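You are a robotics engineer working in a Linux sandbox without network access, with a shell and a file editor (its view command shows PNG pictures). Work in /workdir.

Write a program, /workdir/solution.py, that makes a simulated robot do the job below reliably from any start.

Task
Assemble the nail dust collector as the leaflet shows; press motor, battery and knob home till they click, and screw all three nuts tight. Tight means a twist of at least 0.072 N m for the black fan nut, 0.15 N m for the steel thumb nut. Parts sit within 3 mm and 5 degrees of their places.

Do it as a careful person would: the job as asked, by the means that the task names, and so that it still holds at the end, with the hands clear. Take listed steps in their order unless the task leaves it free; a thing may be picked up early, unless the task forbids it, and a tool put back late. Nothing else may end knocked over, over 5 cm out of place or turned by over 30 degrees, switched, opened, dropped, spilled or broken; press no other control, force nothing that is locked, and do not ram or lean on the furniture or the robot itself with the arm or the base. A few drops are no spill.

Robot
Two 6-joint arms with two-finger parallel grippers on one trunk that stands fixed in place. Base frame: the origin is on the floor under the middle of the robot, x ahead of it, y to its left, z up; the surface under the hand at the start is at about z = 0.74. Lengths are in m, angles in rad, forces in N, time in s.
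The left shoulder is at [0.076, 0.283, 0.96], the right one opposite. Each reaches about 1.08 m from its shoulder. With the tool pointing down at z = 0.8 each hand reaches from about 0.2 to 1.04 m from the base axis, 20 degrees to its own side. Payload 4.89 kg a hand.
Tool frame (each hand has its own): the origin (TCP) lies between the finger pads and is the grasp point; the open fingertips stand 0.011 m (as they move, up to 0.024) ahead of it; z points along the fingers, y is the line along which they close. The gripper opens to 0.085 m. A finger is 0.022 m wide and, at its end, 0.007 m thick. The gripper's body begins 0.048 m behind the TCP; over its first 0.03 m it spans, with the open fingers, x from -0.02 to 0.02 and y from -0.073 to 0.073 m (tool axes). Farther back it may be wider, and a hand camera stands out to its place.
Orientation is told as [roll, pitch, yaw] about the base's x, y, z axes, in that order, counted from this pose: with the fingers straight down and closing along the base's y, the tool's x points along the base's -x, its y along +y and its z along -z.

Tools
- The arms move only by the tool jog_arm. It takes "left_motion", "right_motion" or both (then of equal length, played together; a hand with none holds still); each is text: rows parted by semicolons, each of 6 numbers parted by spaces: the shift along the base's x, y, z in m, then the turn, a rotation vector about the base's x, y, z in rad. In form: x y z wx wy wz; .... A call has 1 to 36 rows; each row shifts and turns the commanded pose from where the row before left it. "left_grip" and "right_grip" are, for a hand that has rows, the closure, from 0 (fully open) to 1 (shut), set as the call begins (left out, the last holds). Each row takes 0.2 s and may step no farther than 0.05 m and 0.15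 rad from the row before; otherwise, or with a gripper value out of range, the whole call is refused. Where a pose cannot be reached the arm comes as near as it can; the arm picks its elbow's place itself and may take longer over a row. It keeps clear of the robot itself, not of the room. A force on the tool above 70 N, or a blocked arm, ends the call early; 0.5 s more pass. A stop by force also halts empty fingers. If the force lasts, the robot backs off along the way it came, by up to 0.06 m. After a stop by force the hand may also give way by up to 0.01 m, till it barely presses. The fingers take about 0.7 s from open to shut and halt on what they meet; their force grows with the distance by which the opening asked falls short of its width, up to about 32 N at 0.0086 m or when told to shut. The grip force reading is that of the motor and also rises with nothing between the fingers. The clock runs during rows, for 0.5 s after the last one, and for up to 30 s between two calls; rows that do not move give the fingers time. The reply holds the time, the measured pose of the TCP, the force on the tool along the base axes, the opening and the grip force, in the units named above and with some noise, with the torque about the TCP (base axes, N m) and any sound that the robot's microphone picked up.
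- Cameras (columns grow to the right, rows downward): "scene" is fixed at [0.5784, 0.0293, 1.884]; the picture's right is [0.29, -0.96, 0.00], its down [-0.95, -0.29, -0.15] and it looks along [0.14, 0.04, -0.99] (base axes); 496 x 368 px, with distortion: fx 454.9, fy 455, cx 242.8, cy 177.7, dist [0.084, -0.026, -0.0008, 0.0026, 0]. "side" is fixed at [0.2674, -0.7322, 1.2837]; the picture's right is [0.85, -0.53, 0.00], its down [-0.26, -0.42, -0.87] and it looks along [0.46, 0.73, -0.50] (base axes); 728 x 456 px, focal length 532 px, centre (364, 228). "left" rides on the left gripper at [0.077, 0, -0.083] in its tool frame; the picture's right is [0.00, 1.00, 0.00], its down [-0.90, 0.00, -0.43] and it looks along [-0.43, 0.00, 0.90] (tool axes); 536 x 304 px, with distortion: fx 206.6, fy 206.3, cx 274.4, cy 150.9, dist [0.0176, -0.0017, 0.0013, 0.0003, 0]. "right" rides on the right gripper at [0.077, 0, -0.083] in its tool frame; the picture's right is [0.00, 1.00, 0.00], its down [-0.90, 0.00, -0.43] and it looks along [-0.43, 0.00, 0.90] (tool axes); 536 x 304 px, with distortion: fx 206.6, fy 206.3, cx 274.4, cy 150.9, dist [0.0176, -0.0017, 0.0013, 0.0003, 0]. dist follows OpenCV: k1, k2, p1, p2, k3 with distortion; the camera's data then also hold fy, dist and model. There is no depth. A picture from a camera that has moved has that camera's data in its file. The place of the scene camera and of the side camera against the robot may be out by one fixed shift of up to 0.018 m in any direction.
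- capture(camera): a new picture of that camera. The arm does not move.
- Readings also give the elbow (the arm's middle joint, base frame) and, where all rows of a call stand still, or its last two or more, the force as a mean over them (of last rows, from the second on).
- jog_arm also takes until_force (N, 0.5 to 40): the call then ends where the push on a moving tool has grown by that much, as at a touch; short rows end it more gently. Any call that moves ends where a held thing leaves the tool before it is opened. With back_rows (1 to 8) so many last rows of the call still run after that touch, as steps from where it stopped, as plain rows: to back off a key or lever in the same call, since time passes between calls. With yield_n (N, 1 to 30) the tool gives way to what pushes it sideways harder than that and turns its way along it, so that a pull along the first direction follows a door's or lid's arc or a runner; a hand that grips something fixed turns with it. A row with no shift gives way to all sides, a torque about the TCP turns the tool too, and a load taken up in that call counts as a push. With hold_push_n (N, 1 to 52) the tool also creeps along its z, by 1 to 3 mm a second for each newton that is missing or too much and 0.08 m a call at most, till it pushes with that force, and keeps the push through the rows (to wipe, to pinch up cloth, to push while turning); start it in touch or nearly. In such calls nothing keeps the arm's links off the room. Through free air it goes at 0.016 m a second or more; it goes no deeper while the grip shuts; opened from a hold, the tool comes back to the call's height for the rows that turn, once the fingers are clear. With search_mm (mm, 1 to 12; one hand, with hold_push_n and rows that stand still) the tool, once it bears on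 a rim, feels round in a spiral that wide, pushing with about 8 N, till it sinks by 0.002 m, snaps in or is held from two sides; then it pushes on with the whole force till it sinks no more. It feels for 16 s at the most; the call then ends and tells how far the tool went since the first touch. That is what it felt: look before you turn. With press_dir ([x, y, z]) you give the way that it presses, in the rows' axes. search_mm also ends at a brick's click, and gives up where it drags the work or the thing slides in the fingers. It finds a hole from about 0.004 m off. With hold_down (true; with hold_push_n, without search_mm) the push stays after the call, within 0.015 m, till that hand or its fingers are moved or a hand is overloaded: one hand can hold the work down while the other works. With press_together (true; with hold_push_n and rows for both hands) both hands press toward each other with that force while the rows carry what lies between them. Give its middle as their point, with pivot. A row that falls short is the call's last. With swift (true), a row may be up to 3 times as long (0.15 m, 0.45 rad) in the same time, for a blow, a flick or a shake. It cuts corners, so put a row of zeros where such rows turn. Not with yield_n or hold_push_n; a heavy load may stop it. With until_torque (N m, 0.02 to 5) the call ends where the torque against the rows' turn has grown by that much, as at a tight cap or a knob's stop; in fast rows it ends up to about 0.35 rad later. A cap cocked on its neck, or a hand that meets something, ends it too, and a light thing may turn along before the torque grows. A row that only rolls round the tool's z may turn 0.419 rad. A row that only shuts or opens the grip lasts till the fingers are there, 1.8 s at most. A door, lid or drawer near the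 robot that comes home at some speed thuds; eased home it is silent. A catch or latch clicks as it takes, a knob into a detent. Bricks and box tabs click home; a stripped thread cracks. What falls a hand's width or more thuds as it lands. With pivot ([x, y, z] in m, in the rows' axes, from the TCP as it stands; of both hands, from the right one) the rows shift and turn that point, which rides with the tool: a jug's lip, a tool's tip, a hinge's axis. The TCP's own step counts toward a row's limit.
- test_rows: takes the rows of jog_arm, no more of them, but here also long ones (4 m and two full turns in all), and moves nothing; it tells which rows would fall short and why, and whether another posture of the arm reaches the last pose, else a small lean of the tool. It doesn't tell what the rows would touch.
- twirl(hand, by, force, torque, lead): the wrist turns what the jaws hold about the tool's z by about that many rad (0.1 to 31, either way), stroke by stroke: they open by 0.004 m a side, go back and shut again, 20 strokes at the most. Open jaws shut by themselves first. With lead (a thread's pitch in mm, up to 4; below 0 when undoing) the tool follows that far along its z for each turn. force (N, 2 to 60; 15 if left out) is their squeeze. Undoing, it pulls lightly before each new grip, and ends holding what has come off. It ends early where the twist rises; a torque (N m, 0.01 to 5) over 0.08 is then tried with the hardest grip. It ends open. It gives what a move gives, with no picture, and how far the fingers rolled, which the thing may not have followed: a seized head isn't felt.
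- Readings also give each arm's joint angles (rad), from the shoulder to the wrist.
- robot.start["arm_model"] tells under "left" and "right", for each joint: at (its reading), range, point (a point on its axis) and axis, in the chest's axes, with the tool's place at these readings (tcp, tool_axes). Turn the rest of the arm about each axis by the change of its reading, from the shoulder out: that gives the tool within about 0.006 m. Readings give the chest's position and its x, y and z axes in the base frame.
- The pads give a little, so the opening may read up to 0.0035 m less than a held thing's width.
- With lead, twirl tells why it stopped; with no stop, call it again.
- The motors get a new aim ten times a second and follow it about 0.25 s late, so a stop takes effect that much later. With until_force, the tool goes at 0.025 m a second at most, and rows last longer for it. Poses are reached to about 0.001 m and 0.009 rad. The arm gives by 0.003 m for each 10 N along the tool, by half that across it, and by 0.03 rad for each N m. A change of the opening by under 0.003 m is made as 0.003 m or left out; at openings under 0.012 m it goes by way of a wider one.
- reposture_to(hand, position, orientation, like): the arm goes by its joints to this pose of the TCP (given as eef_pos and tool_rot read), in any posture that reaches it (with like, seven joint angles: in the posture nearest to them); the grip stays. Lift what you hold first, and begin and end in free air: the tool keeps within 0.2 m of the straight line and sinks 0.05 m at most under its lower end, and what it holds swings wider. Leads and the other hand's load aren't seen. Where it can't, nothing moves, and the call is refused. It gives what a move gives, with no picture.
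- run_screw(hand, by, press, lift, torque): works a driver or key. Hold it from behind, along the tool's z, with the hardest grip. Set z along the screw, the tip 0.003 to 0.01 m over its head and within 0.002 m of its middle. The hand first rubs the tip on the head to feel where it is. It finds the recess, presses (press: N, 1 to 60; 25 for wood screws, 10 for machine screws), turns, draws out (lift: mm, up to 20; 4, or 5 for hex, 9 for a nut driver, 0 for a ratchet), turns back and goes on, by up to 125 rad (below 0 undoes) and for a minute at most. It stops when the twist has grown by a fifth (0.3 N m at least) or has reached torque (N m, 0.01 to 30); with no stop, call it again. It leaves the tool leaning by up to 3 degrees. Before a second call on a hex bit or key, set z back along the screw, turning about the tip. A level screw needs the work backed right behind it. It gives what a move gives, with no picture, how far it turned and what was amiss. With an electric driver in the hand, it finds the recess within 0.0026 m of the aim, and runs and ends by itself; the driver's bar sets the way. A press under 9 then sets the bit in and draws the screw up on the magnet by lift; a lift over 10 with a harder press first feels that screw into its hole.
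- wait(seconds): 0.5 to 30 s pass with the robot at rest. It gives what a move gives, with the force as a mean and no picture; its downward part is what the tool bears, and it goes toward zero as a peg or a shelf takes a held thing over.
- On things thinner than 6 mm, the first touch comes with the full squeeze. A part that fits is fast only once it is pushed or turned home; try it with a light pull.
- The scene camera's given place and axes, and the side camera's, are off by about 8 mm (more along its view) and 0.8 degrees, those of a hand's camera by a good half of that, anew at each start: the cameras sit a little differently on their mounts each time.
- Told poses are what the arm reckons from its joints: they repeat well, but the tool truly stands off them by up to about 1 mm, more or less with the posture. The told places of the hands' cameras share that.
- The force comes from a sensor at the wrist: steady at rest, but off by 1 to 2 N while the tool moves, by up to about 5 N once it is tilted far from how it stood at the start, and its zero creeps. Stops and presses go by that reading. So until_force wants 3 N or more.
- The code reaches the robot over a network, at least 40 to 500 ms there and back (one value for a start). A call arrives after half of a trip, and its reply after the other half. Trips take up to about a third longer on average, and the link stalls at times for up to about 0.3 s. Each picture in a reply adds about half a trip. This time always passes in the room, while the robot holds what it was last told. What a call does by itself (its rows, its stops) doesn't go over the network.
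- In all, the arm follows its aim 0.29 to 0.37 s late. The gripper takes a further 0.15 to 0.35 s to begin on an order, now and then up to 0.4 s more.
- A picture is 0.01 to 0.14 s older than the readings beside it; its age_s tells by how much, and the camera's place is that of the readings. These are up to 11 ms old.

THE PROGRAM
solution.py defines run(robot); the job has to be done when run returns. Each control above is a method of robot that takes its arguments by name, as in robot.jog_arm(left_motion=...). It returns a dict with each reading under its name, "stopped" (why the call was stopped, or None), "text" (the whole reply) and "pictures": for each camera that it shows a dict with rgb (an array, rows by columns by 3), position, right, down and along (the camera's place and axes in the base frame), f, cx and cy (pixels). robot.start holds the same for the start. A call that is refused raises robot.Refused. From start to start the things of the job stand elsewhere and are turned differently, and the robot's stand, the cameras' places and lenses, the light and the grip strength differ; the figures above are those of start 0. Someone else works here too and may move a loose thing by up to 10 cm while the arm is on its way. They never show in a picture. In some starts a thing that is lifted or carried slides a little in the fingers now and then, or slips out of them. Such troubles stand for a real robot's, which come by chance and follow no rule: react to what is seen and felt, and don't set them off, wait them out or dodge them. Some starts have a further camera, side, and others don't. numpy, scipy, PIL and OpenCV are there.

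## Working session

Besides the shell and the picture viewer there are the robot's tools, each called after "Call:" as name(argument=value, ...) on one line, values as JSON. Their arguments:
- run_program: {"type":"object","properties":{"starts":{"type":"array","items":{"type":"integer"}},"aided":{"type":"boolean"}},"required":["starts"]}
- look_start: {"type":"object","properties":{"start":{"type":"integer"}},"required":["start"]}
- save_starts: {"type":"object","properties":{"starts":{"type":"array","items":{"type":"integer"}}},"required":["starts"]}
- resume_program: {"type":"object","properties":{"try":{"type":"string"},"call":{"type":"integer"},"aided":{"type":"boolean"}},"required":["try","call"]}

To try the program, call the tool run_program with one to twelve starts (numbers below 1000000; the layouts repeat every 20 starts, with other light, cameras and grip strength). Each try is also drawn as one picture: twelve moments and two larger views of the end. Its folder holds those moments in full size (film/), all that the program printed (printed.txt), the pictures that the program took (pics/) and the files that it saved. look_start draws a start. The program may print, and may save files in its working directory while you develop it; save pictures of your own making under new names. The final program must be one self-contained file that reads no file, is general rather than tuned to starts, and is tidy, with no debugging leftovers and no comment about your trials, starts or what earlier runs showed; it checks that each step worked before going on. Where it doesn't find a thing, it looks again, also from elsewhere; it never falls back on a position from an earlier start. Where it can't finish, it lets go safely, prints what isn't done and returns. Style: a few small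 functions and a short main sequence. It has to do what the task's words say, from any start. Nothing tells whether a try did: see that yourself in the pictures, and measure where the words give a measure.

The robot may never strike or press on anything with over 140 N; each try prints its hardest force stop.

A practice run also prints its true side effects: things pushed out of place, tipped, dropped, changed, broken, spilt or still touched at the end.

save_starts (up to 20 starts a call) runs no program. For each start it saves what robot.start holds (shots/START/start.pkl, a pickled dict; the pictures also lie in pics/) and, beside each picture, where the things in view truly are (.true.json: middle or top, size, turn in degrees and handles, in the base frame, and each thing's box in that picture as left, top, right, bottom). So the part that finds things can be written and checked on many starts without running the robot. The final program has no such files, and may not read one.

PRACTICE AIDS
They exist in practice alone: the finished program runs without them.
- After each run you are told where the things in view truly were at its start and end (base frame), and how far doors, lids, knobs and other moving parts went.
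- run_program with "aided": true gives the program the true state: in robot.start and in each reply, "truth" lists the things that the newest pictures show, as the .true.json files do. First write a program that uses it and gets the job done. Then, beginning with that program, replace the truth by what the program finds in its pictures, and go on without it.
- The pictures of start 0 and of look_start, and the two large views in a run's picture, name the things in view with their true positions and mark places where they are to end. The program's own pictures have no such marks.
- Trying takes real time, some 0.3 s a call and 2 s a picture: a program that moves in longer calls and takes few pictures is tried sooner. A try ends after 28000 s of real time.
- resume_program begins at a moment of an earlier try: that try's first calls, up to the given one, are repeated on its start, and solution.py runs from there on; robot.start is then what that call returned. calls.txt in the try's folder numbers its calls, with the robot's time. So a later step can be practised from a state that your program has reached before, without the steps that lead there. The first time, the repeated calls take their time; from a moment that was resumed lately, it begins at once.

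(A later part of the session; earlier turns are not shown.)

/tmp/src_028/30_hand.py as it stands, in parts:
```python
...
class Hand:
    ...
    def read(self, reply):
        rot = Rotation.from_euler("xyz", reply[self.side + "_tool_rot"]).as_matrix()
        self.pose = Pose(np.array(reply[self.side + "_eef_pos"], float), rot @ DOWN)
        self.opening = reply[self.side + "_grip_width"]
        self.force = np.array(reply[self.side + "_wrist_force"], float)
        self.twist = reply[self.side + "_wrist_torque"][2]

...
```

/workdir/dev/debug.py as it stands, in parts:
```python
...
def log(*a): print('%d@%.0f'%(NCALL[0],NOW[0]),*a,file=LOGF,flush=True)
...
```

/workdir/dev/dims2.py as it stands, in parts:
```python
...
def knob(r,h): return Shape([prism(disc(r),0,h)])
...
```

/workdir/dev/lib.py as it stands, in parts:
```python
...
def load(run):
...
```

Call:
run_program(starts=[105,106,107,108,109,110,111,112,113,114])

```text
start 105: the program ran to its end; ended at 1409 s after 624 calls; force stops 0; side effects: none; picture: runs/029_start105/film.png
truly, at the start (base frame, m): dust collector housing middle [0.672, 0.056, 0.79], turned -91.0 degrees; fan impeller middle [0.71, 0.284, 0.761], turned 2.0 degrees; pleated filter middle [0.773, 0.447, 0.76], turned 49.0 degrees; copper grille middle [0.713, -0.2, 0.764], turned -90.0 degrees; wrist pad middle [0.747, -0.384, 0.762], turned 144.0 degrees; fan motor middle [0.623, 0.435, 0.77], turned -76.0 degrees; black fan nut middle [0.593, 0.211, 0.755], turned -99.0 degrees; steel thumb nut middle [0.421, -0.249, 0.747], turned 56.0 degrees; steel thumb nut middle [0.535, -0.233, 0.751], turned -76.0 degrees; battery pack middle [0.499, -0.374, 0.759], turned 6.0 degrees; speed knob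 middle [0.61, 0.26, 0.756], turned -90.0 degrees; right dust collector parts board middle [0.673, -0.252, 0.744], turned -90.0 degrees; left dust collector parts board middle [0.673, 0.332, 0.744], turned -90.0 degrees; dust collector leaflet middle [0.933, 0.05, 0.873], turned -91.0 degrees
truly, at the end (base frame, m): dust collector housing middle [0.671, 0.056, 0.79], turned -90.0 degrees; fan impeller middle [0.671, 0.098, 0.769], turned -1.0 degrees; pleated filter middle [0.671, 0.098, 0.813], turned 90.0 degrees; copper grille middle [0.672, 0.098, 0.826], turned -90.0 degrees; wrist pad middle [0.694, -0.017, 0.825], turned 89.0 degrees; fan motor middle [0.671, 0.098, 0.77], turned -91.0 degrees; black fan nut middle [0.671, 0.098, 0.789], turned 75.0 degrees; steel thumb nut middle [0.598, 0.098, 0.836], turned 170.0 degrees; steel thumb nut middle [0.744, 0.097, 0.836], turned 44.0 degrees; battery pack middle [0.694, -0.017, 0.802], turned 90.0 degrees; speed knob middle [0.615, -0.016, 0.818], turned -89.0 degrees; left dust collector parts board middle [0.673, 0.332, 0.744], turned -90.0 degrees; right dust collector parts board middle [0.674, -0.252, 0.744], turned -90.0 degrees
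fan_nut [13, 14, 14]; thumb_nut [21, 23, 24]; thumb_nut [26, 33, 34]; END 110 views 239 MB

start 106: the program ran to its end; ended at 1168 s after 631 calls; force stops 0; side effects: none; picture: runs/029_start106/film.png
truly, at the start (base frame, m): dust collector housing middle [0.648, -0.026, 0.79], turned -92.0 degrees; fan impeller middle [0.723, 0.21, 0.761], turned -89.0 degrees; pleated filter middle [0.732, 0.381, 0.76], turned -131.0 degrees; copper grille middle [0.713, -0.25, 0.764], turned -90.0 degrees; wrist pad middle [0.76, -0.438, 0.762], turned 146.0 degrees; fan motor middle [0.604, 0.284, 0.77], turned -12.0 degrees; black fan nut middle [0.626, 0.149, 0.755], turned -12.0 degrees; steel thumb nut middle [0.417, -0.239, 0.747], turned 93.0 degrees; steel thumb nut middle [0.465, -0.228, 0.747], turned 65.0 degrees; battery pack middle [0.571, -0.456, 0.766], turned 83.0 degrees; speed knob middle [0.573, 0.401, 0.756], turned -77.0 degrees; right dust collector parts board middle [0.673, -0.302, 0.744], turned -90.0 degrees; left dust collector parts board middle [0.66, 0.277, 0.744], turned -89.0 degrees
truly, at the end (base frame, m): dust collector housing middle [0.648, -0.026, 0.79], turned -91.0 degrees; fan impeller middle [0.649, 0.016, 0.769], turned -92.0 degrees; pleated filter middle [0.649, 0.016, 0.813], turned -91.0 degrees; copper grille middle [0.649, 0.016, 0.826], turned -91.0 degrees; wrist pad middle [0.67, -0.099, 0.825], turned 89.0 degrees; fan motor middle [0.649, 0.016, 0.77], turned -1.0 degrees; steel thumb nut middle [0.721, 0.014, 0.836], turned -151.0 degrees; steel thumb nut middle [0.576, 0.018, 0.836], turned -177.0 degrees; battery pack middle [0.67, -0.099, 0.802], turned 89.0 degrees; speed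 knob middle [0.591, -0.097, 0.818], turned -79.0 degrees; left dust collector parts board middle [0.66, 0.277, 0.744], turned -89.0 degrees; right dust collector parts board middle [0.673, -0.302, 0.744], turned -90.0 degrees
76@138 the motor is not where it was; fan_nut [12, 14, 15]; thumb_nut [23, 24, 24]; thumb_nut [22, 23, 26]; END 111 views 257 MB

start 107: the program ran to its end; ended at 1303 s after 630 calls; force stops 0; side effects: none; picture: runs/029_start107/film.png
truly, at the start (base frame, m): dust collector housing middle [0.631, 0.0, 0.79], turned -81.0 degrees; fan impeller middle [0.678, 0.21, 0.761], turned -90.0 degrees; pleated filter middle [0.747, 0.386, 0.76], turned -29.0 degrees; copper grille middle [0.663, -0.25, 0.764], turned -90.0 degrees; wrist pad middle [0.727, -0.442, 0.761], turned -27.0 degrees; fan motor middle [0.542, 0.423, 0.767], turned -9.0 degrees; black fan nut middle [0.603, 0.376, 0.755], turned -53.0 degrees; steel thumb nut middle [0.533, -0.291, 0.754], turned 13.0 degrees; steel thumb nut middle [0.484, -0.288, 0.751], turned -121.0 degrees; battery pack middle [0.436, -0.454, 0.762], turned 43.0 degrees; speed knob middle [0.576, 0.224, 0.756], turned 131.0 degrees; left dust collector parts board middle [0.616, 0.277, 0.744], turned -90.0 degrees; right dust collector parts board middle [0.623, -0.302, 0.744], turned -90.0 degrees; dust collector leaflet middle [0.87, -0.006, 0.873], turned -92.0 degrees
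truly, at the end (base frame, m): dust collector housing middle [0.63, 0.0, 0.79], turned -81.0 degrees; fan impeller middle [0.623, 0.042, 0.769], turned -81.0 degrees; pleated filter middle [0.623, 0.042, 0.813], turned -81.0 degrees; copper grille middle [0.624, 0.042, 0.826], turned 99.0 degrees; wrist pad middle [0.665, -0.067, 0.825], turned -80.0 degrees; fan motor middle [0.623, 0.042, 0.77], turned -81.0 degrees; black fan nut middle [0.623, 0.042, 0.789], turned 61.0 degrees; steel thumb nut middle [0.551, 0.03, 0.836], turned 110.0 degrees; steel thumb nut middle [0.695, 0.054, 0.836], turned -3.0 degrees; battery pack middle [0.665, -0.067, 0.802], turned 99.0 degrees; speed knob middle [0.587, -0.08, 0.818], turned 136.0 degrees; right dust collector parts board middle [0.623, -0.302, 0.744], turned -90.0 degrees; left dust collector parts board middle [0.616, 0.277, 0.744], turned -90.0 degrees
fan_nut [9, 12, 13]; thumb_nut [30, 32, 33]; thumb_nut [21, 22, 25]; END 114 views 240 MB

start 108: the program ran to its end; ended at 1065 s after 574 calls; force stops 0; side effects: none; picture: runs/029_start108/film.png
truly, at the start (base frame, m): dust collector housing middle [0.625, -0.013, 0.79], turned -87.0 degrees; fan impeller middle [0.664, 0.186, 0.761], turned -67.0 degrees; pleated filter middle [0.682, 0.36, 0.76], turned -116.0 degrees; copper grille middle [0.646, -0.243, 0.764], turned -89.0 degrees; wrist pad middle [0.659, -0.4, 0.762], turned 15.0 degrees; fan motor middle [0.539, 0.329, 0.77], turned -111.0 degrees; black fan nut middle [0.561, 0.252, 0.755], turned -30.0 degrees; steel thumb nut middle [0.433, -0.335, 0.747], turned 145.0 degrees; steel thumb nut middle [0.491, -0.306, 0.754], turned 150.0 degrees; battery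 pack middle [0.456, -0.394, 0.767], turned 88.0 degrees; speed knob middle [0.541, 0.208, 0.756], turned -89.0 degrees; right dust collector parts board middle [0.606, -0.296, 0.744], turned -89.0 degrees; left dust collector parts board middle [0.616, 0.279, 0.744], turned -89.0 degrees; dust collector leaflet middle [0.872, -0.1, 0.873], turned -90.0 degrees
truly, at the end (base frame, m): dust collector housing middle [0.624, -0.013, 0.79], turned -87.0 degrees; fan impeller middle [0.622, 0.03, 0.769], turned -43.0 degrees; pleated filter middle [0.623, 0.03, 0.813], turned -87.0 degrees; copper grille middle [0.622, 0.029, 0.826], turned -87.0 degrees; wrist pad middle [0.651, -0.084, 0.825], turned 93.0 degrees; fan motor middle [0.622, 0.029, 0.77], turned -87.0 degrees; black fan nut middle [0.622, 0.029, 0.789], turned 56.0 degrees; steel thumb nut middle [0.695, 0.033, 0.836], turned -45.0 degrees; steel thumb nut middle [0.549, 0.026, 0.836], turned -94.0 degrees; battery pack middle [0.651, -0.083, 0.802], turned 92.0 degrees; speed knob middle [0.572, -0.087, 0.818], turned -92.0 degrees; right dust collector parts board middle [0.606, -0.296, 0.744], turned -89.0 degrees; left dust collector parts board middle [0.616, 0.279, 0.744], turned -89.0 degrees
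fan_nut [13, 14, 14]; thumb_nut [24, 26, 30]; thumb_nut [25, 25, 30]; END 102 views 251 MB

start 109: the program ran to its end; ended at 1525 s after 721 calls; force stops 0; side effects: none; picture: runs/029_start109/film.png
truly, at the start (base frame, m): dust collector housing middle [0.707, -0.027, 0.79], turned -87.0 degrees; fan impeller middle [0.785, 0.214, 0.761], turned -90.0 degrees; pleated filter middle [0.827, 0.422, 0.759], turned -85.0 degrees; copper grille middle [0.754, -0.248, 0.764], turned -177.0 degrees; wrist pad middle [0.795, -0.435, 0.762], turned -128.0 degrees; fan motor middle [0.682, 0.309, 0.77], turned -178.0 degrees; black fan nut middle [0.64, 0.419, 0.751], turned -43.0 degrees; steel thumb nut middle [0.63, -0.337, 0.754], turned 138.0 degrees; steel thumb nut middle [0.585, -0.391, 0.751], turned 49.0 degrees; battery pack middle [0.623, -0.465, 0.766], turned 27.0 degrees; speed knob middle [0.674, 0.163, 0.756], turned -95.0 degrees; left dust collector parts board middle [0.723, 0.282, 0.744], turned -90.0 degrees; right dust collector parts board middle [0.723, -0.302, 0.744], turned -90.0 degrees
truly, at the end (base frame, m): dust collector housing middle [0.705, -0.027, 0.79], turned -85.0 degrees; fan impeller middle [0.701, 0.014, 0.769], turned -86.0 degrees; pleated filter middle [0.701, 0.014, 0.813], turned 95.0 degrees; copper grille middle [0.701, 0.015, 0.826], turned 95.0 degrees; wrist pad middle [0.735, -0.097, 0.825], turned -85.0 degrees; fan motor middle [0.701, 0.015, 0.77], turned -175.0 degrees; black fan nut middle [0.701, 0.015, 0.789], turned -23.0 degrees; steel thumb nut middle [0.628, 0.008, 0.836], turned -114.0 degrees; steel thumb nut middle [0.773, 0.022, 0.836], turned 149.0 degrees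; battery pack middle [0.735, -0.096, 0.802], turned 95.0 degrees; speed knob middle [0.657, -0.104, 0.818], turned -93.0 degrees; right dust collector parts board middle [0.723, -0.302, 0.744], turned -90.0 degrees; left dust collector parts board middle [0.723, 0.282, 0.744], turned -90.0 degrees
fan_nut [15, 16, 16]; thumb_nut [27, 33, 37]; thumb_nut [27, 32, 37]; 565@1184 the battery is not where it was; 598@1250 the battery slipped out; END 136 views 294 MB

start 110: the program ran to its end; ended at 1253 s after 638 calls; force stops 0; side effects: none; picture: runs/029_start110/film.png
truly, at the start (base frame, m): dust collector housing middle [0.629, -0.018, 0.79], turned -93.0 degrees; fan impeller middle [0.561, 0.232, 0.761], turned -20.0 degrees; pleated filter middle [0.745, 0.366, 0.76], turned 117.0 degrees; copper grille middle [0.663, -0.25, 0.764], turned -90.0 degrees; wrist pad middle [0.75, -0.405, 0.762], turned 24.0 degrees; fan motor middle [0.57, 0.347, 0.77], turned 37.0 degrees; black fan nut middle [0.623, 0.396, 0.755], turned 171.0 degrees; steel thumb nut middle [0.453, -0.456, 0.747], turned -171.0 degrees; steel thumb nut middle [0.547, -0.252, 0.754], turned -167.0 degrees; battery pack middle [0.431, -0.238, 0.762], turned 84.0 degrees; speed knob middle [0.627, 0.325, 0.756], turned 91.0 degrees; left dust collector parts board middle [0.623, 0.282, 0.744], turned -90.0 degrees; right dust collector parts board middle [0.623, -0.302, 0.744], turned -90.0 degrees; dust collector leaflet middle [0.88, -0.023, 0.873], turned -90.0 degrees
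truly, at the end (base frame, m): dust collector housing middle [0.626, -0.018, 0.79], turned -92.0 degrees; fan impeller middle [0.628, 0.024, 0.769], turned -2.0 degrees; pleated filter middle [0.628, 0.024, 0.813], turned 88.0 degrees; copper grille middle [0.627, 0.024, 0.826], turned -92.0 degrees; wrist pad middle [0.647, -0.092, 0.825], turned 88.0 degrees; fan motor middle [0.628, 0.024, 0.77], turned -2.0 degrees; black fan nut middle [0.628, 0.024, 0.789], turned -71.0 degrees; steel thumb nut middle [0.701, 0.021, 0.836], turned -57.0 degrees; steel thumb nut middle [0.555, 0.026, 0.836], turned -51.0 degrees; battery pack middle [0.648, -0.091, 0.802], turned 88.0 degrees; speed knob middle [0.569, -0.088, 0.818], turned 89.0 degrees; right dust collector parts board middle [0.623, -0.302, 0.744], turned -90.0 degrees; left dust collector parts board middle [0.623, 0.282, 0.744], turned -90.0 degrees
fan_nut [12, 12, 13]; 239@464 the filter slipped out; thumb_nut [25, 26, 28]; thumb_nut [22, 24, 27]; END 111 views 289 MB

start 111: the program ran to its end; ended at 1288 s after 622 calls; force stops 0; side effects: none; picture: runs/029_start111/film.png
truly, at the start (base frame, m): dust collector housing middle [0.6, -0.03, 0.79], turned -88.0 degrees; fan impeller middle [0.691, 0.186, 0.761], turned 11.0 degrees; pleated filter middle [0.684, 0.404, 0.76], turned -41.0 degrees; copper grille middle [0.656, -0.243, 0.764], turned -89.0 degrees; wrist pad middle [0.643, -0.402, 0.762], turned 168.0 degrees; fan motor middle [0.547, 0.352, 0.77], turned -90.0 degrees; black fan nut middle [0.58, 0.243, 0.755], turned -134.0 degrees; steel thumb nut middle [0.501, -0.233, 0.754], turned -1.0 degrees; steel thumb nut middle [0.509, -0.432, 0.753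], turned -89.0 degrees; battery pack middle [0.378, -0.267, 0.762], turned -3.0 degrees; speed knob middle [0.571, 0.182, 0.756], turned 156.0 degrees; left dust collector parts board middle [0.622, 0.283, 0.744], turned -90.0 degrees; right dust collector parts board middle [0.617, -0.296, 0.744], turned -89.0 degrees; square teal gel bottle middle [0.744, -0.322, 1.5], turned -90.0 degrees; square brown gel bottle middle [0.744, -0.384, 1.5], turned -90.0 degrees; right polish display parts board middle [0.848, -0.282, 1.464], turned -90.0 degrees
truly, at the end (base frame, m): dust collector housing middle [0.599, -0.03, 0.79], turned -87.0 degrees; fan impeller middle [0.597, 0.012, 0.769], turned 2.0 degrees; pleated filter middle [0.597, 0.012, 0.813], turned -87.0 degrees; copper grille middle [0.597, 0.012, 0.826], turned -87.0 degrees; wrist pad middle [0.626, -0.101, 0.825], turned 93.0 degrees; fan motor middle [0.597, 0.012, 0.77], turned -87.0 degrees; black fan nut middle [0.597, 0.012, 0.789], turned -21.0 degrees; steel thumb nut middle [0.524, 0.008, 0.836], turned 122.0 degrees; steel thumb nut middle [0.67, 0.015, 0.836], turned 117.0 degrees; battery pack middle [0.626, -0.101, 0.802], turned -87.0 degrees; speed knob middle [0.547, -0.105, 0.818], turned 158.0 degrees; right dust collector parts board middle [0.617, -0.295, 0.744], turned -89.0 degrees; left dust collector parts board middle [0.622, 0.283, 0.744], turned -90.0 degrees
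fan_nut [12, 13, 14]; thumb_nut [21, 25, 25]; thumb_nut [23, 25, 26]; END 110 views 241 MB

start 112: the program ran to its end; ended at 1362 s after 638 calls; force stops 0; side effects: none; picture: runs/029_start112/film.png
truly, at the start (base frame, m): dust collector housing middle [0.67, 0.033, 0.79], turned -84.0 degrees; fan impeller middle [0.735, 0.264, 0.761], turned -90.0 degrees; pleated filter middle [0.801, 0.445, 0.76], turned -53.0 degrees; copper grille middle [0.713, -0.2, 0.764], turned -90.0 degrees; wrist pad middle [0.712, -0.391, 0.761], turned 93.0 degrees; fan motor middle [0.598, 0.447, 0.77], turned -11.0 degrees; black fan nut middle [0.637, 0.356, 0.755], turned 28.0 degrees; steel thumb nut middle [0.467, -0.226, 0.747], turned -147.0 degrees; steel thumb nut middle [0.537, -0.332, 0.752], turned -83.0 degrees; battery pack middle [0.567, -0.407, 0.766], turned 79.0 degrees; speed knob middle [0.59, 0.34, 0.756], turned -2.0 degrees; left dust collector parts board middle [0.673, 0.332, 0.744], turned -90.0 degrees; right dust collector parts board middle [0.673, -0.252, 0.744], turned -90.0 degrees
truly, at the end (base frame, m): dust collector housing middle [0.668, 0.033, 0.79], turned -83.0 degrees; fan impeller middle [0.663, 0.074, 0.769], turned -84.0 degrees; pleated filter middle [0.663, 0.074, 0.813], turned -83.0 degrees; copper grille middle [0.662, 0.074, 0.826], turned -83.0 degrees; wrist pad middle [0.7, -0.036, 0.825], turned 97.0 degrees; fan motor middle [0.663, 0.074, 0.77], turned 7.0 degrees; black fan nut middle [0.663, 0.074, 0.789], turned 140.0 degrees; steel thumb nut middle [0.735, 0.083, 0.836], turned -35.0 degrees; steel thumb nut middle [0.59, 0.066, 0.836], turned 40.0 degrees; battery pack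 middle [0.7, -0.036, 0.802], turned 97.0 degrees; speed knob middle [0.622, -0.045, 0.818], turned 1.0 degrees; left dust collector parts board middle [0.673, 0.332, 0.744], turned -90.0 degrees; right dust collector parts board middle [0.673, -0.252, 0.744], turned -90.0 degrees
fan_nut [12, 12, 14]; thumb_nut [24, 26, 28]; thumb_nut [24, 27, 28]; 521@1110 the battery is not where it was; END 119 views 298 MB

start 113: the program ran to its end; ended at 1289 s after 613 calls; force stops 0; side effects: none; picture: runs/029_start113/film.png
truly, at the start (base frame, m): dust collector housing middle [0.67, -0.021, 0.79], turned -95.0 degrees; fan impeller middle [0.723, 0.213, 0.761], turned -92.0 degrees; pleated filter middle [0.779, 0.404, 0.76], turned -179.0 degrees; copper grille middle [0.713, -0.25, 0.764], turned -90.0 degrees; wrist pad middle [0.698, -0.441, 0.761], turned 99.0 degrees; fan motor middle [0.59, 0.414, 0.77], turned -113.0 degrees; black fan nut middle [0.626, 0.313, 0.755], turned -116.0 degrees; steel thumb nut middle [0.498, -0.24, 0.747], turned 79.0 degrees; steel thumb nut middle [0.567, -0.423, 0.754], turned 28.0 degrees; battery pack middle [0.409, -0.259, 0.762], turned -6.0 degrees; speed knob middle [0.616, 0.203, 0.756], turned -179.0 degrees; right dust collector parts board middle [0.673, -0.302, 0.744], turned -90.0 degrees; left dust collector parts board middle [0.664, 0.284, 0.744], turned -92.0 degrees
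truly, at the end (base frame, m): dust collector housing middle [0.668, -0.022, 0.79], turned -95.0 degrees; fan impeller middle [0.671, 0.019, 0.769], turned -95.0 degrees; pleated filter middle [0.672, 0.019, 0.813], turned -95.0 degrees; copper grille middle [0.672, 0.019, 0.826], turned 85.0 degrees; wrist pad middle [0.686, -0.096, 0.825], turned 85.0 degrees; fan motor middle [0.671, 0.02, 0.77], turned -94.0 degrees; black fan nut middle [0.671, 0.02, 0.789], turned -5.0 degrees; steel thumb nut middle [0.744, 0.014, 0.836], turned -170.0 degrees; steel thumb nut middle [0.598, 0.025, 0.836], turned 144.0 degrees; battery pack middle [0.686, -0.096, 0.802], turned -95.0 degrees; speed knob middle [0.607, -0.09, 0.818], turned 180.0 degrees; left dust collector parts board middle [0.664, 0.284, 0.744], turned -92.0 degrees; right dust collector parts board middle [0.673, -0.302, 0.744], turned -90.0 degrees
fan_nut [13, 18, 18]; thumb_nut [23, 25, 26]; thumb_nut [21, 24, 27]; 495@1029 the battery can't be reached: the fingers met something; END 111 views 255 MB

start 114: the program ran to its end; ended at 1263 s after 604 calls; force stops 0; side effects: none; picture: runs/029_start114/film.png
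truly, at the start (base frame, m): dust collector housing middle [0.653, 0.054, 0.79], turned -89.0 degrees; fan impeller middle [0.716, 0.254, 0.761], turned -95.0 degrees; pleated filter middle [0.806, 0.444, 0.76], turned 64.0 degrees; copper grille middle [0.713, -0.2, 0.764], turned -90.0 degrees; wrist pad middle [0.773, -0.365, 0.762], turned 8.0 degrees; fan motor middle [0.595, 0.459, 0.77], turned 102.0 degrees; black fan nut middle [0.634, 0.27, 0.755], turned -130.0 degrees; steel thumb nut middle [0.492, -0.348, 0.747], turned -32.0 degrees; steel thumb nut middle [0.465, -0.399, 0.747], turned 108.0 degrees; battery pack middle [0.484, -0.166, 0.762], turned -153.0 degrees; speed knob middle [0.672, 0.429, 0.756], turned 49.0 degrees; left dust collector parts board middle [0.66, 0.327, 0.744], turned -95.0 degrees; right dust collector parts board middle [0.673, -0.252, 0.744], turned -90.0 degrees; dust collector leaflet middle [0.923, 0.114, 0.873], turned -89.0 degrees
truly, at the end (base frame, m): dust collector housing middle [0.651, 0.055, 0.79], turned -89.0 degrees; fan impeller middle [0.651, 0.097, 0.769], turned -90.0 degrees; pleated filter middle [0.651, 0.097, 0.813], turned 91.0 degrees; copper grille middle [0.651, 0.097, 0.826], turned 91.0 degrees; wrist pad middle [0.676, -0.017, 0.825], turned 91.0 degrees; fan motor middle [0.651, 0.097, 0.77], turned 91.0 degrees; black fan nut middle [0.651, 0.097, 0.789], turned -54.0 degrees; steel thumb nut middle [0.578, 0.096, 0.836], turned 81.0 degrees; steel thumb nut middle [0.724, 0.098, 0.836], turned -138.0 degrees; battery pack middle [0.677, -0.017, 0.802], turned -89.0 degrees; speed knob middle [0.598, -0.018, 0.818], turned 53.0 degrees; left dust collector parts board middle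 [0.66, 0.327, 0.744], turned -95.0 degrees; right dust collector parts board middle [0.673, -0.252, 0.744], turned -90.0 degrees
145@298 the fan_nut slipped out; fan_nut [12, 13, 14]; thumb_nut [23, 26, 30]; thumb_nut [23, 26, 28]; END 108 views 236 MB
```

```bash
cd /workdir; ./py - <<'E'
import pickle,glob,re,numpy as np,cv2
from PIL import Image
tiles=[]
for s in (105,107,111,112):
    run=f'runs/029_start{s}'
    txt=open(run+'/log.txt').read()
    m=re.findall(r'inspect -> \w+ knob.* v(\d+) cpu',txt)[-1]
    fs=sorted(glob.glob(run+'/view*.pkl'))
    row=[]
    for f in (run+'/view%03d.pkl'%(int(m)+1),fs[-1]):
        d=pickle.load(open(f,'rb')); row.append(cv2.resize(d['rgb'][20:300,120:420],None,fx=1.5,fy=1.5,interpolation=cv2.INTER_CUBIC))
    tiles.append(np.vstack(row))
Image.fromarray(np.hstack(tiles)).save('/tmp/knobs.png')
E
ls start0/pics; cat start0/pics/000_scene.json | head -c 600
```

```text
000_left.json
000_left.png
000_right.json
000_right.png
000_scene.json
000_scene.png
000_side.json
000_side.png
{"position": [0.5784, 0.0293, 1.884], "right": [0.292, -0.9564, 0.0], "down": [-0.9459, -0.2888, -0.1479], "along": [0.1415, 0.0432, -0.989], "f": 454.9, "cx": 242.8, "cy": 177.7, "fy": 455.0, "dist": [0.084, -0.026, -0.0008, 0.0026, 0], "model": "radial", "age_s": 0.086}
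```

View /tmp/knobs.png

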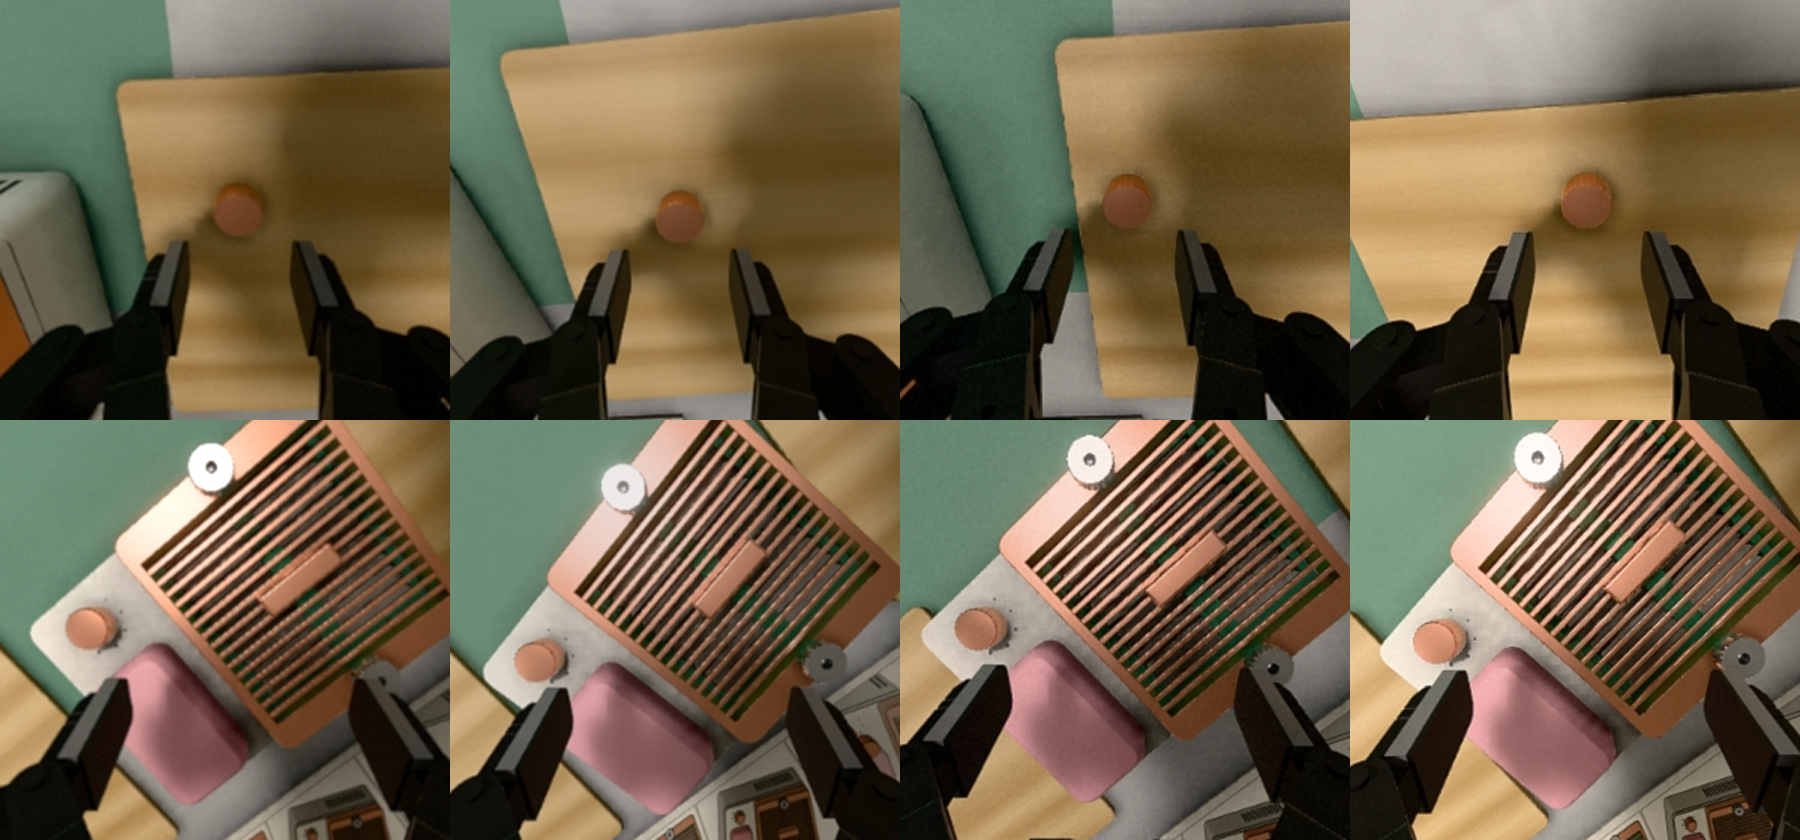

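View /workdir/runs/029_start109/film.png

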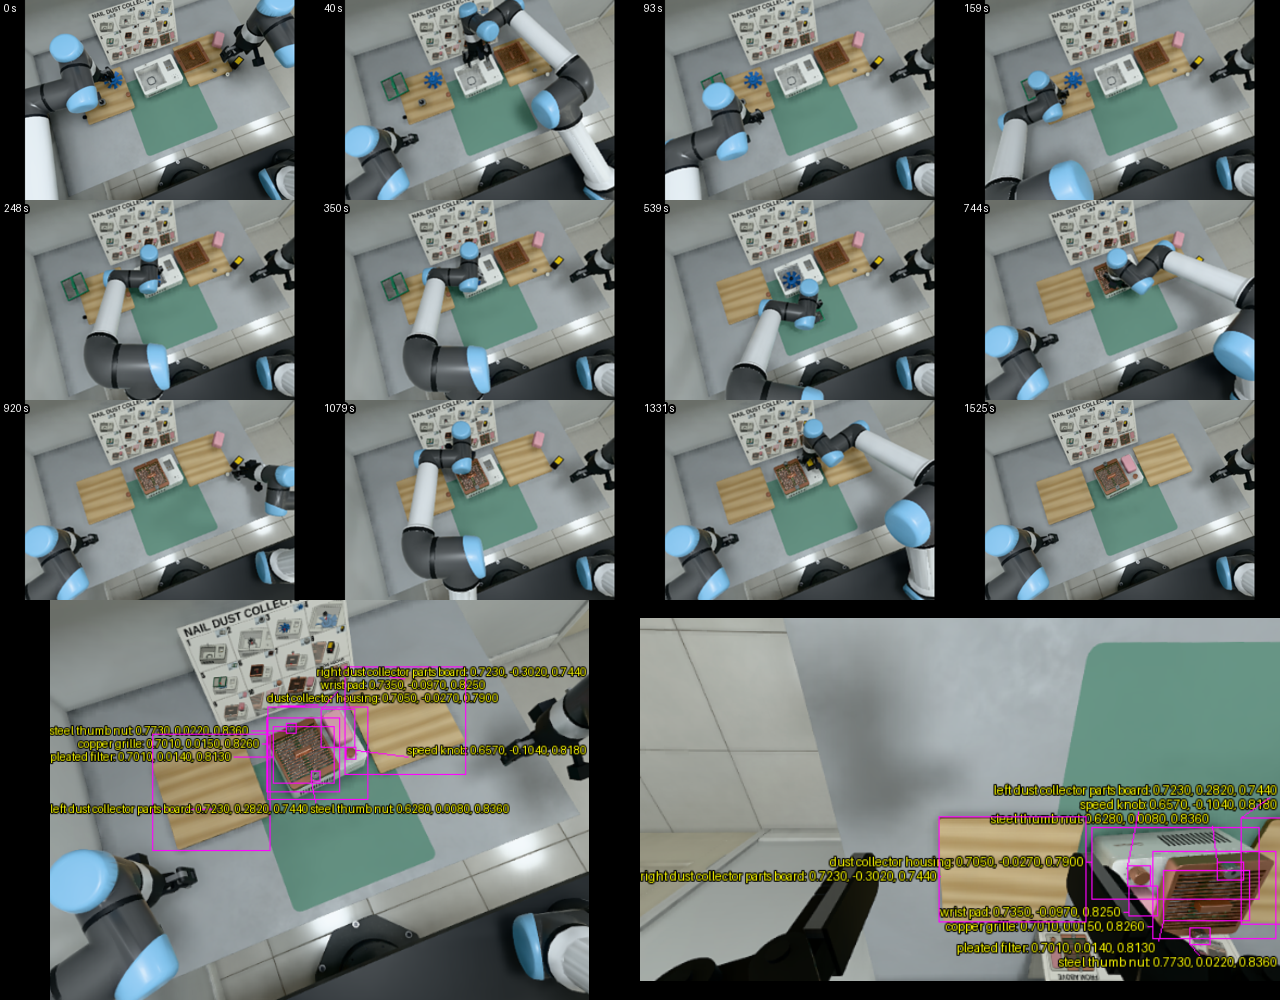

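```bash
cd /workdir; W=210 ./stp 029_start113 8 | head -16; ./py - <<'E'
import pickle,re,numpy as np,cv2
from PIL import Image
run='runs/029_start113'; txt=open(run+'/log.txt').read()
n=int(re.findall(r'inspect -> \w+ battery.* v(\d+) cpu',txt)[0])
Image.fromarray(np.vstack([np.hstack([pickle.load(open(run+'/view%03d.pkl'%k,'rb'))['rgb'] for k in ks]) for ks in ((n-2,n-1),(n,n+1))])).save('/tmp/b.png')
E
for s in 105 106 107 108 109 110 111 112 113 114; do grep -c "set_down" runs/029_start$s/log.txt; done | tr '\n' ' '
```

```text
480@1001 install =========== battery
490@1019 search -> battery [ 409.4 -259.1 740. ] y-5.9 t0.0 s0.90 v81
490@1019 inspect -> right battery [ 409.4 -259.1 740. ] y-5.9 t0.0 s0.90 v81
490@1019 best_grasp -> price 1 sq 1 wall 808 str 272 [ 409.4 -259.1 795.7] head 1.47 tilt 0.00 w38 o54 room {} v81
495@1029 r feel{6} [ 409.9 -259.3 802.7] yaw 1.47 F [ 0.1 -0.3 0.3] T [ 5. 4. -2.] w 54.4 ff 0 r9 touch
495@1029 TROUBLE the battery can't be reached: the fingers met something
502@1042 refit_housing -> True [668. -22.6 740. ] y-94.7 t0.0 ['0.58', '0.68'] v84
509@1058 search -> battery [ 370.5 -297. 740. ] y174.0 t0.0 s0.86 v87
517@1075 search -> battery [ 370.4 -296.8 740. ] y174.1 t0.0 s0.92 v90
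517@1075 inspect -> right battery [ 370.4 -296.8 740. ] y174.1 t0.0 s0.92 v90
517@1075 best_grasp -> price 1 sq 1 wall 846 str 220 [ 370.4 -296.8 795.7] head 1.47 tilt 0.00 w38 o54 room {} v90
523@1087 r feel{6} [ 371.2 -296.9 795.6] yaw 1.47 F [-0.2 -0.7 0.4] T [12. -1. -1.] w 54.4 ff 0 
525@1090 take -> w 37.9 held [ 0. 0. -55.8] y90.0 t0.0 v91
529@1099 check_load v92 was 0.52 slid 0.76 dz 0.1 free 0.77 d [ 0.3 0. -0.1] t0.4
529@1099 refit_housing -> True [667.9 -22.7 740. ] y-94.8 t0.0 ['0.60', '0.57', '0.68'] v92
532@1107 r feel{5} [685.7 -95.9 853.6] yaw -0.09 F [ 0.6 0.3 -0.9] T [ 6. 5. -2.] w 37.9 ff 31 r15 touch
2 0 2 0 3 0 1 1 0 0 
```

View /tmp/b.png

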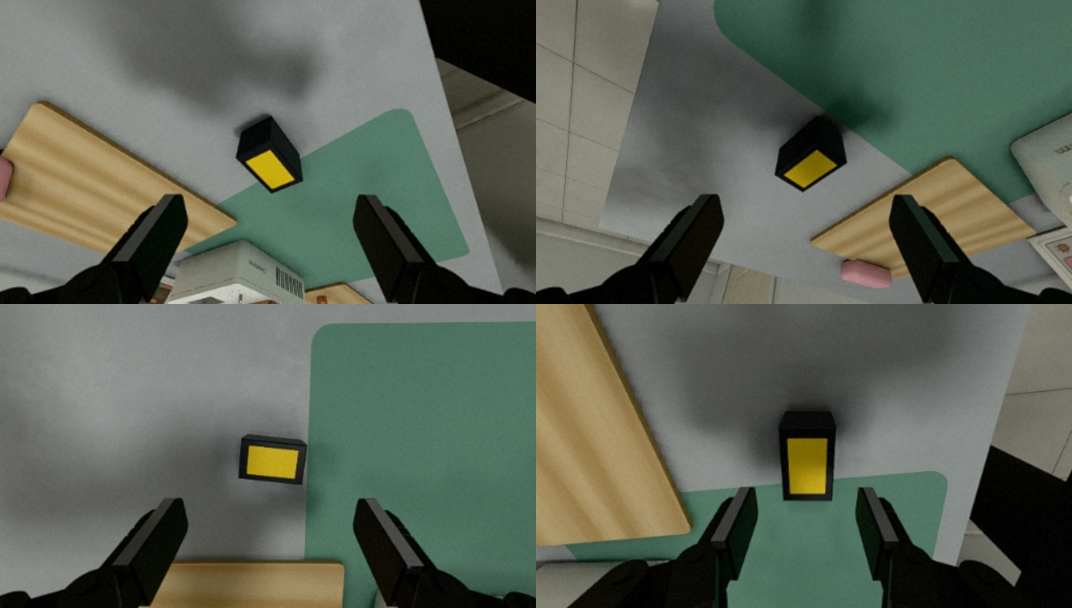

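```bash
cd /workdir; awk 'length>120 {print FILENAME": "FNR": "length}' src/*.py; cp -r src /tmp/src_029
```

```text
src/22_find.py: 78: 123
src/22_find.py: 140: 121
src/22_find.py: 195: 121
src/30_hand.py: 91: 121
src/30_hand.py: 162: 123
src/40_bench.py: 156: 124
src/40_bench.py: 211: 123
src/40_bench.py: 280: 122
src/50_job.py: 94: 123
src/50_job.py: 257: 126
src/50_job.py: 306: 121
```

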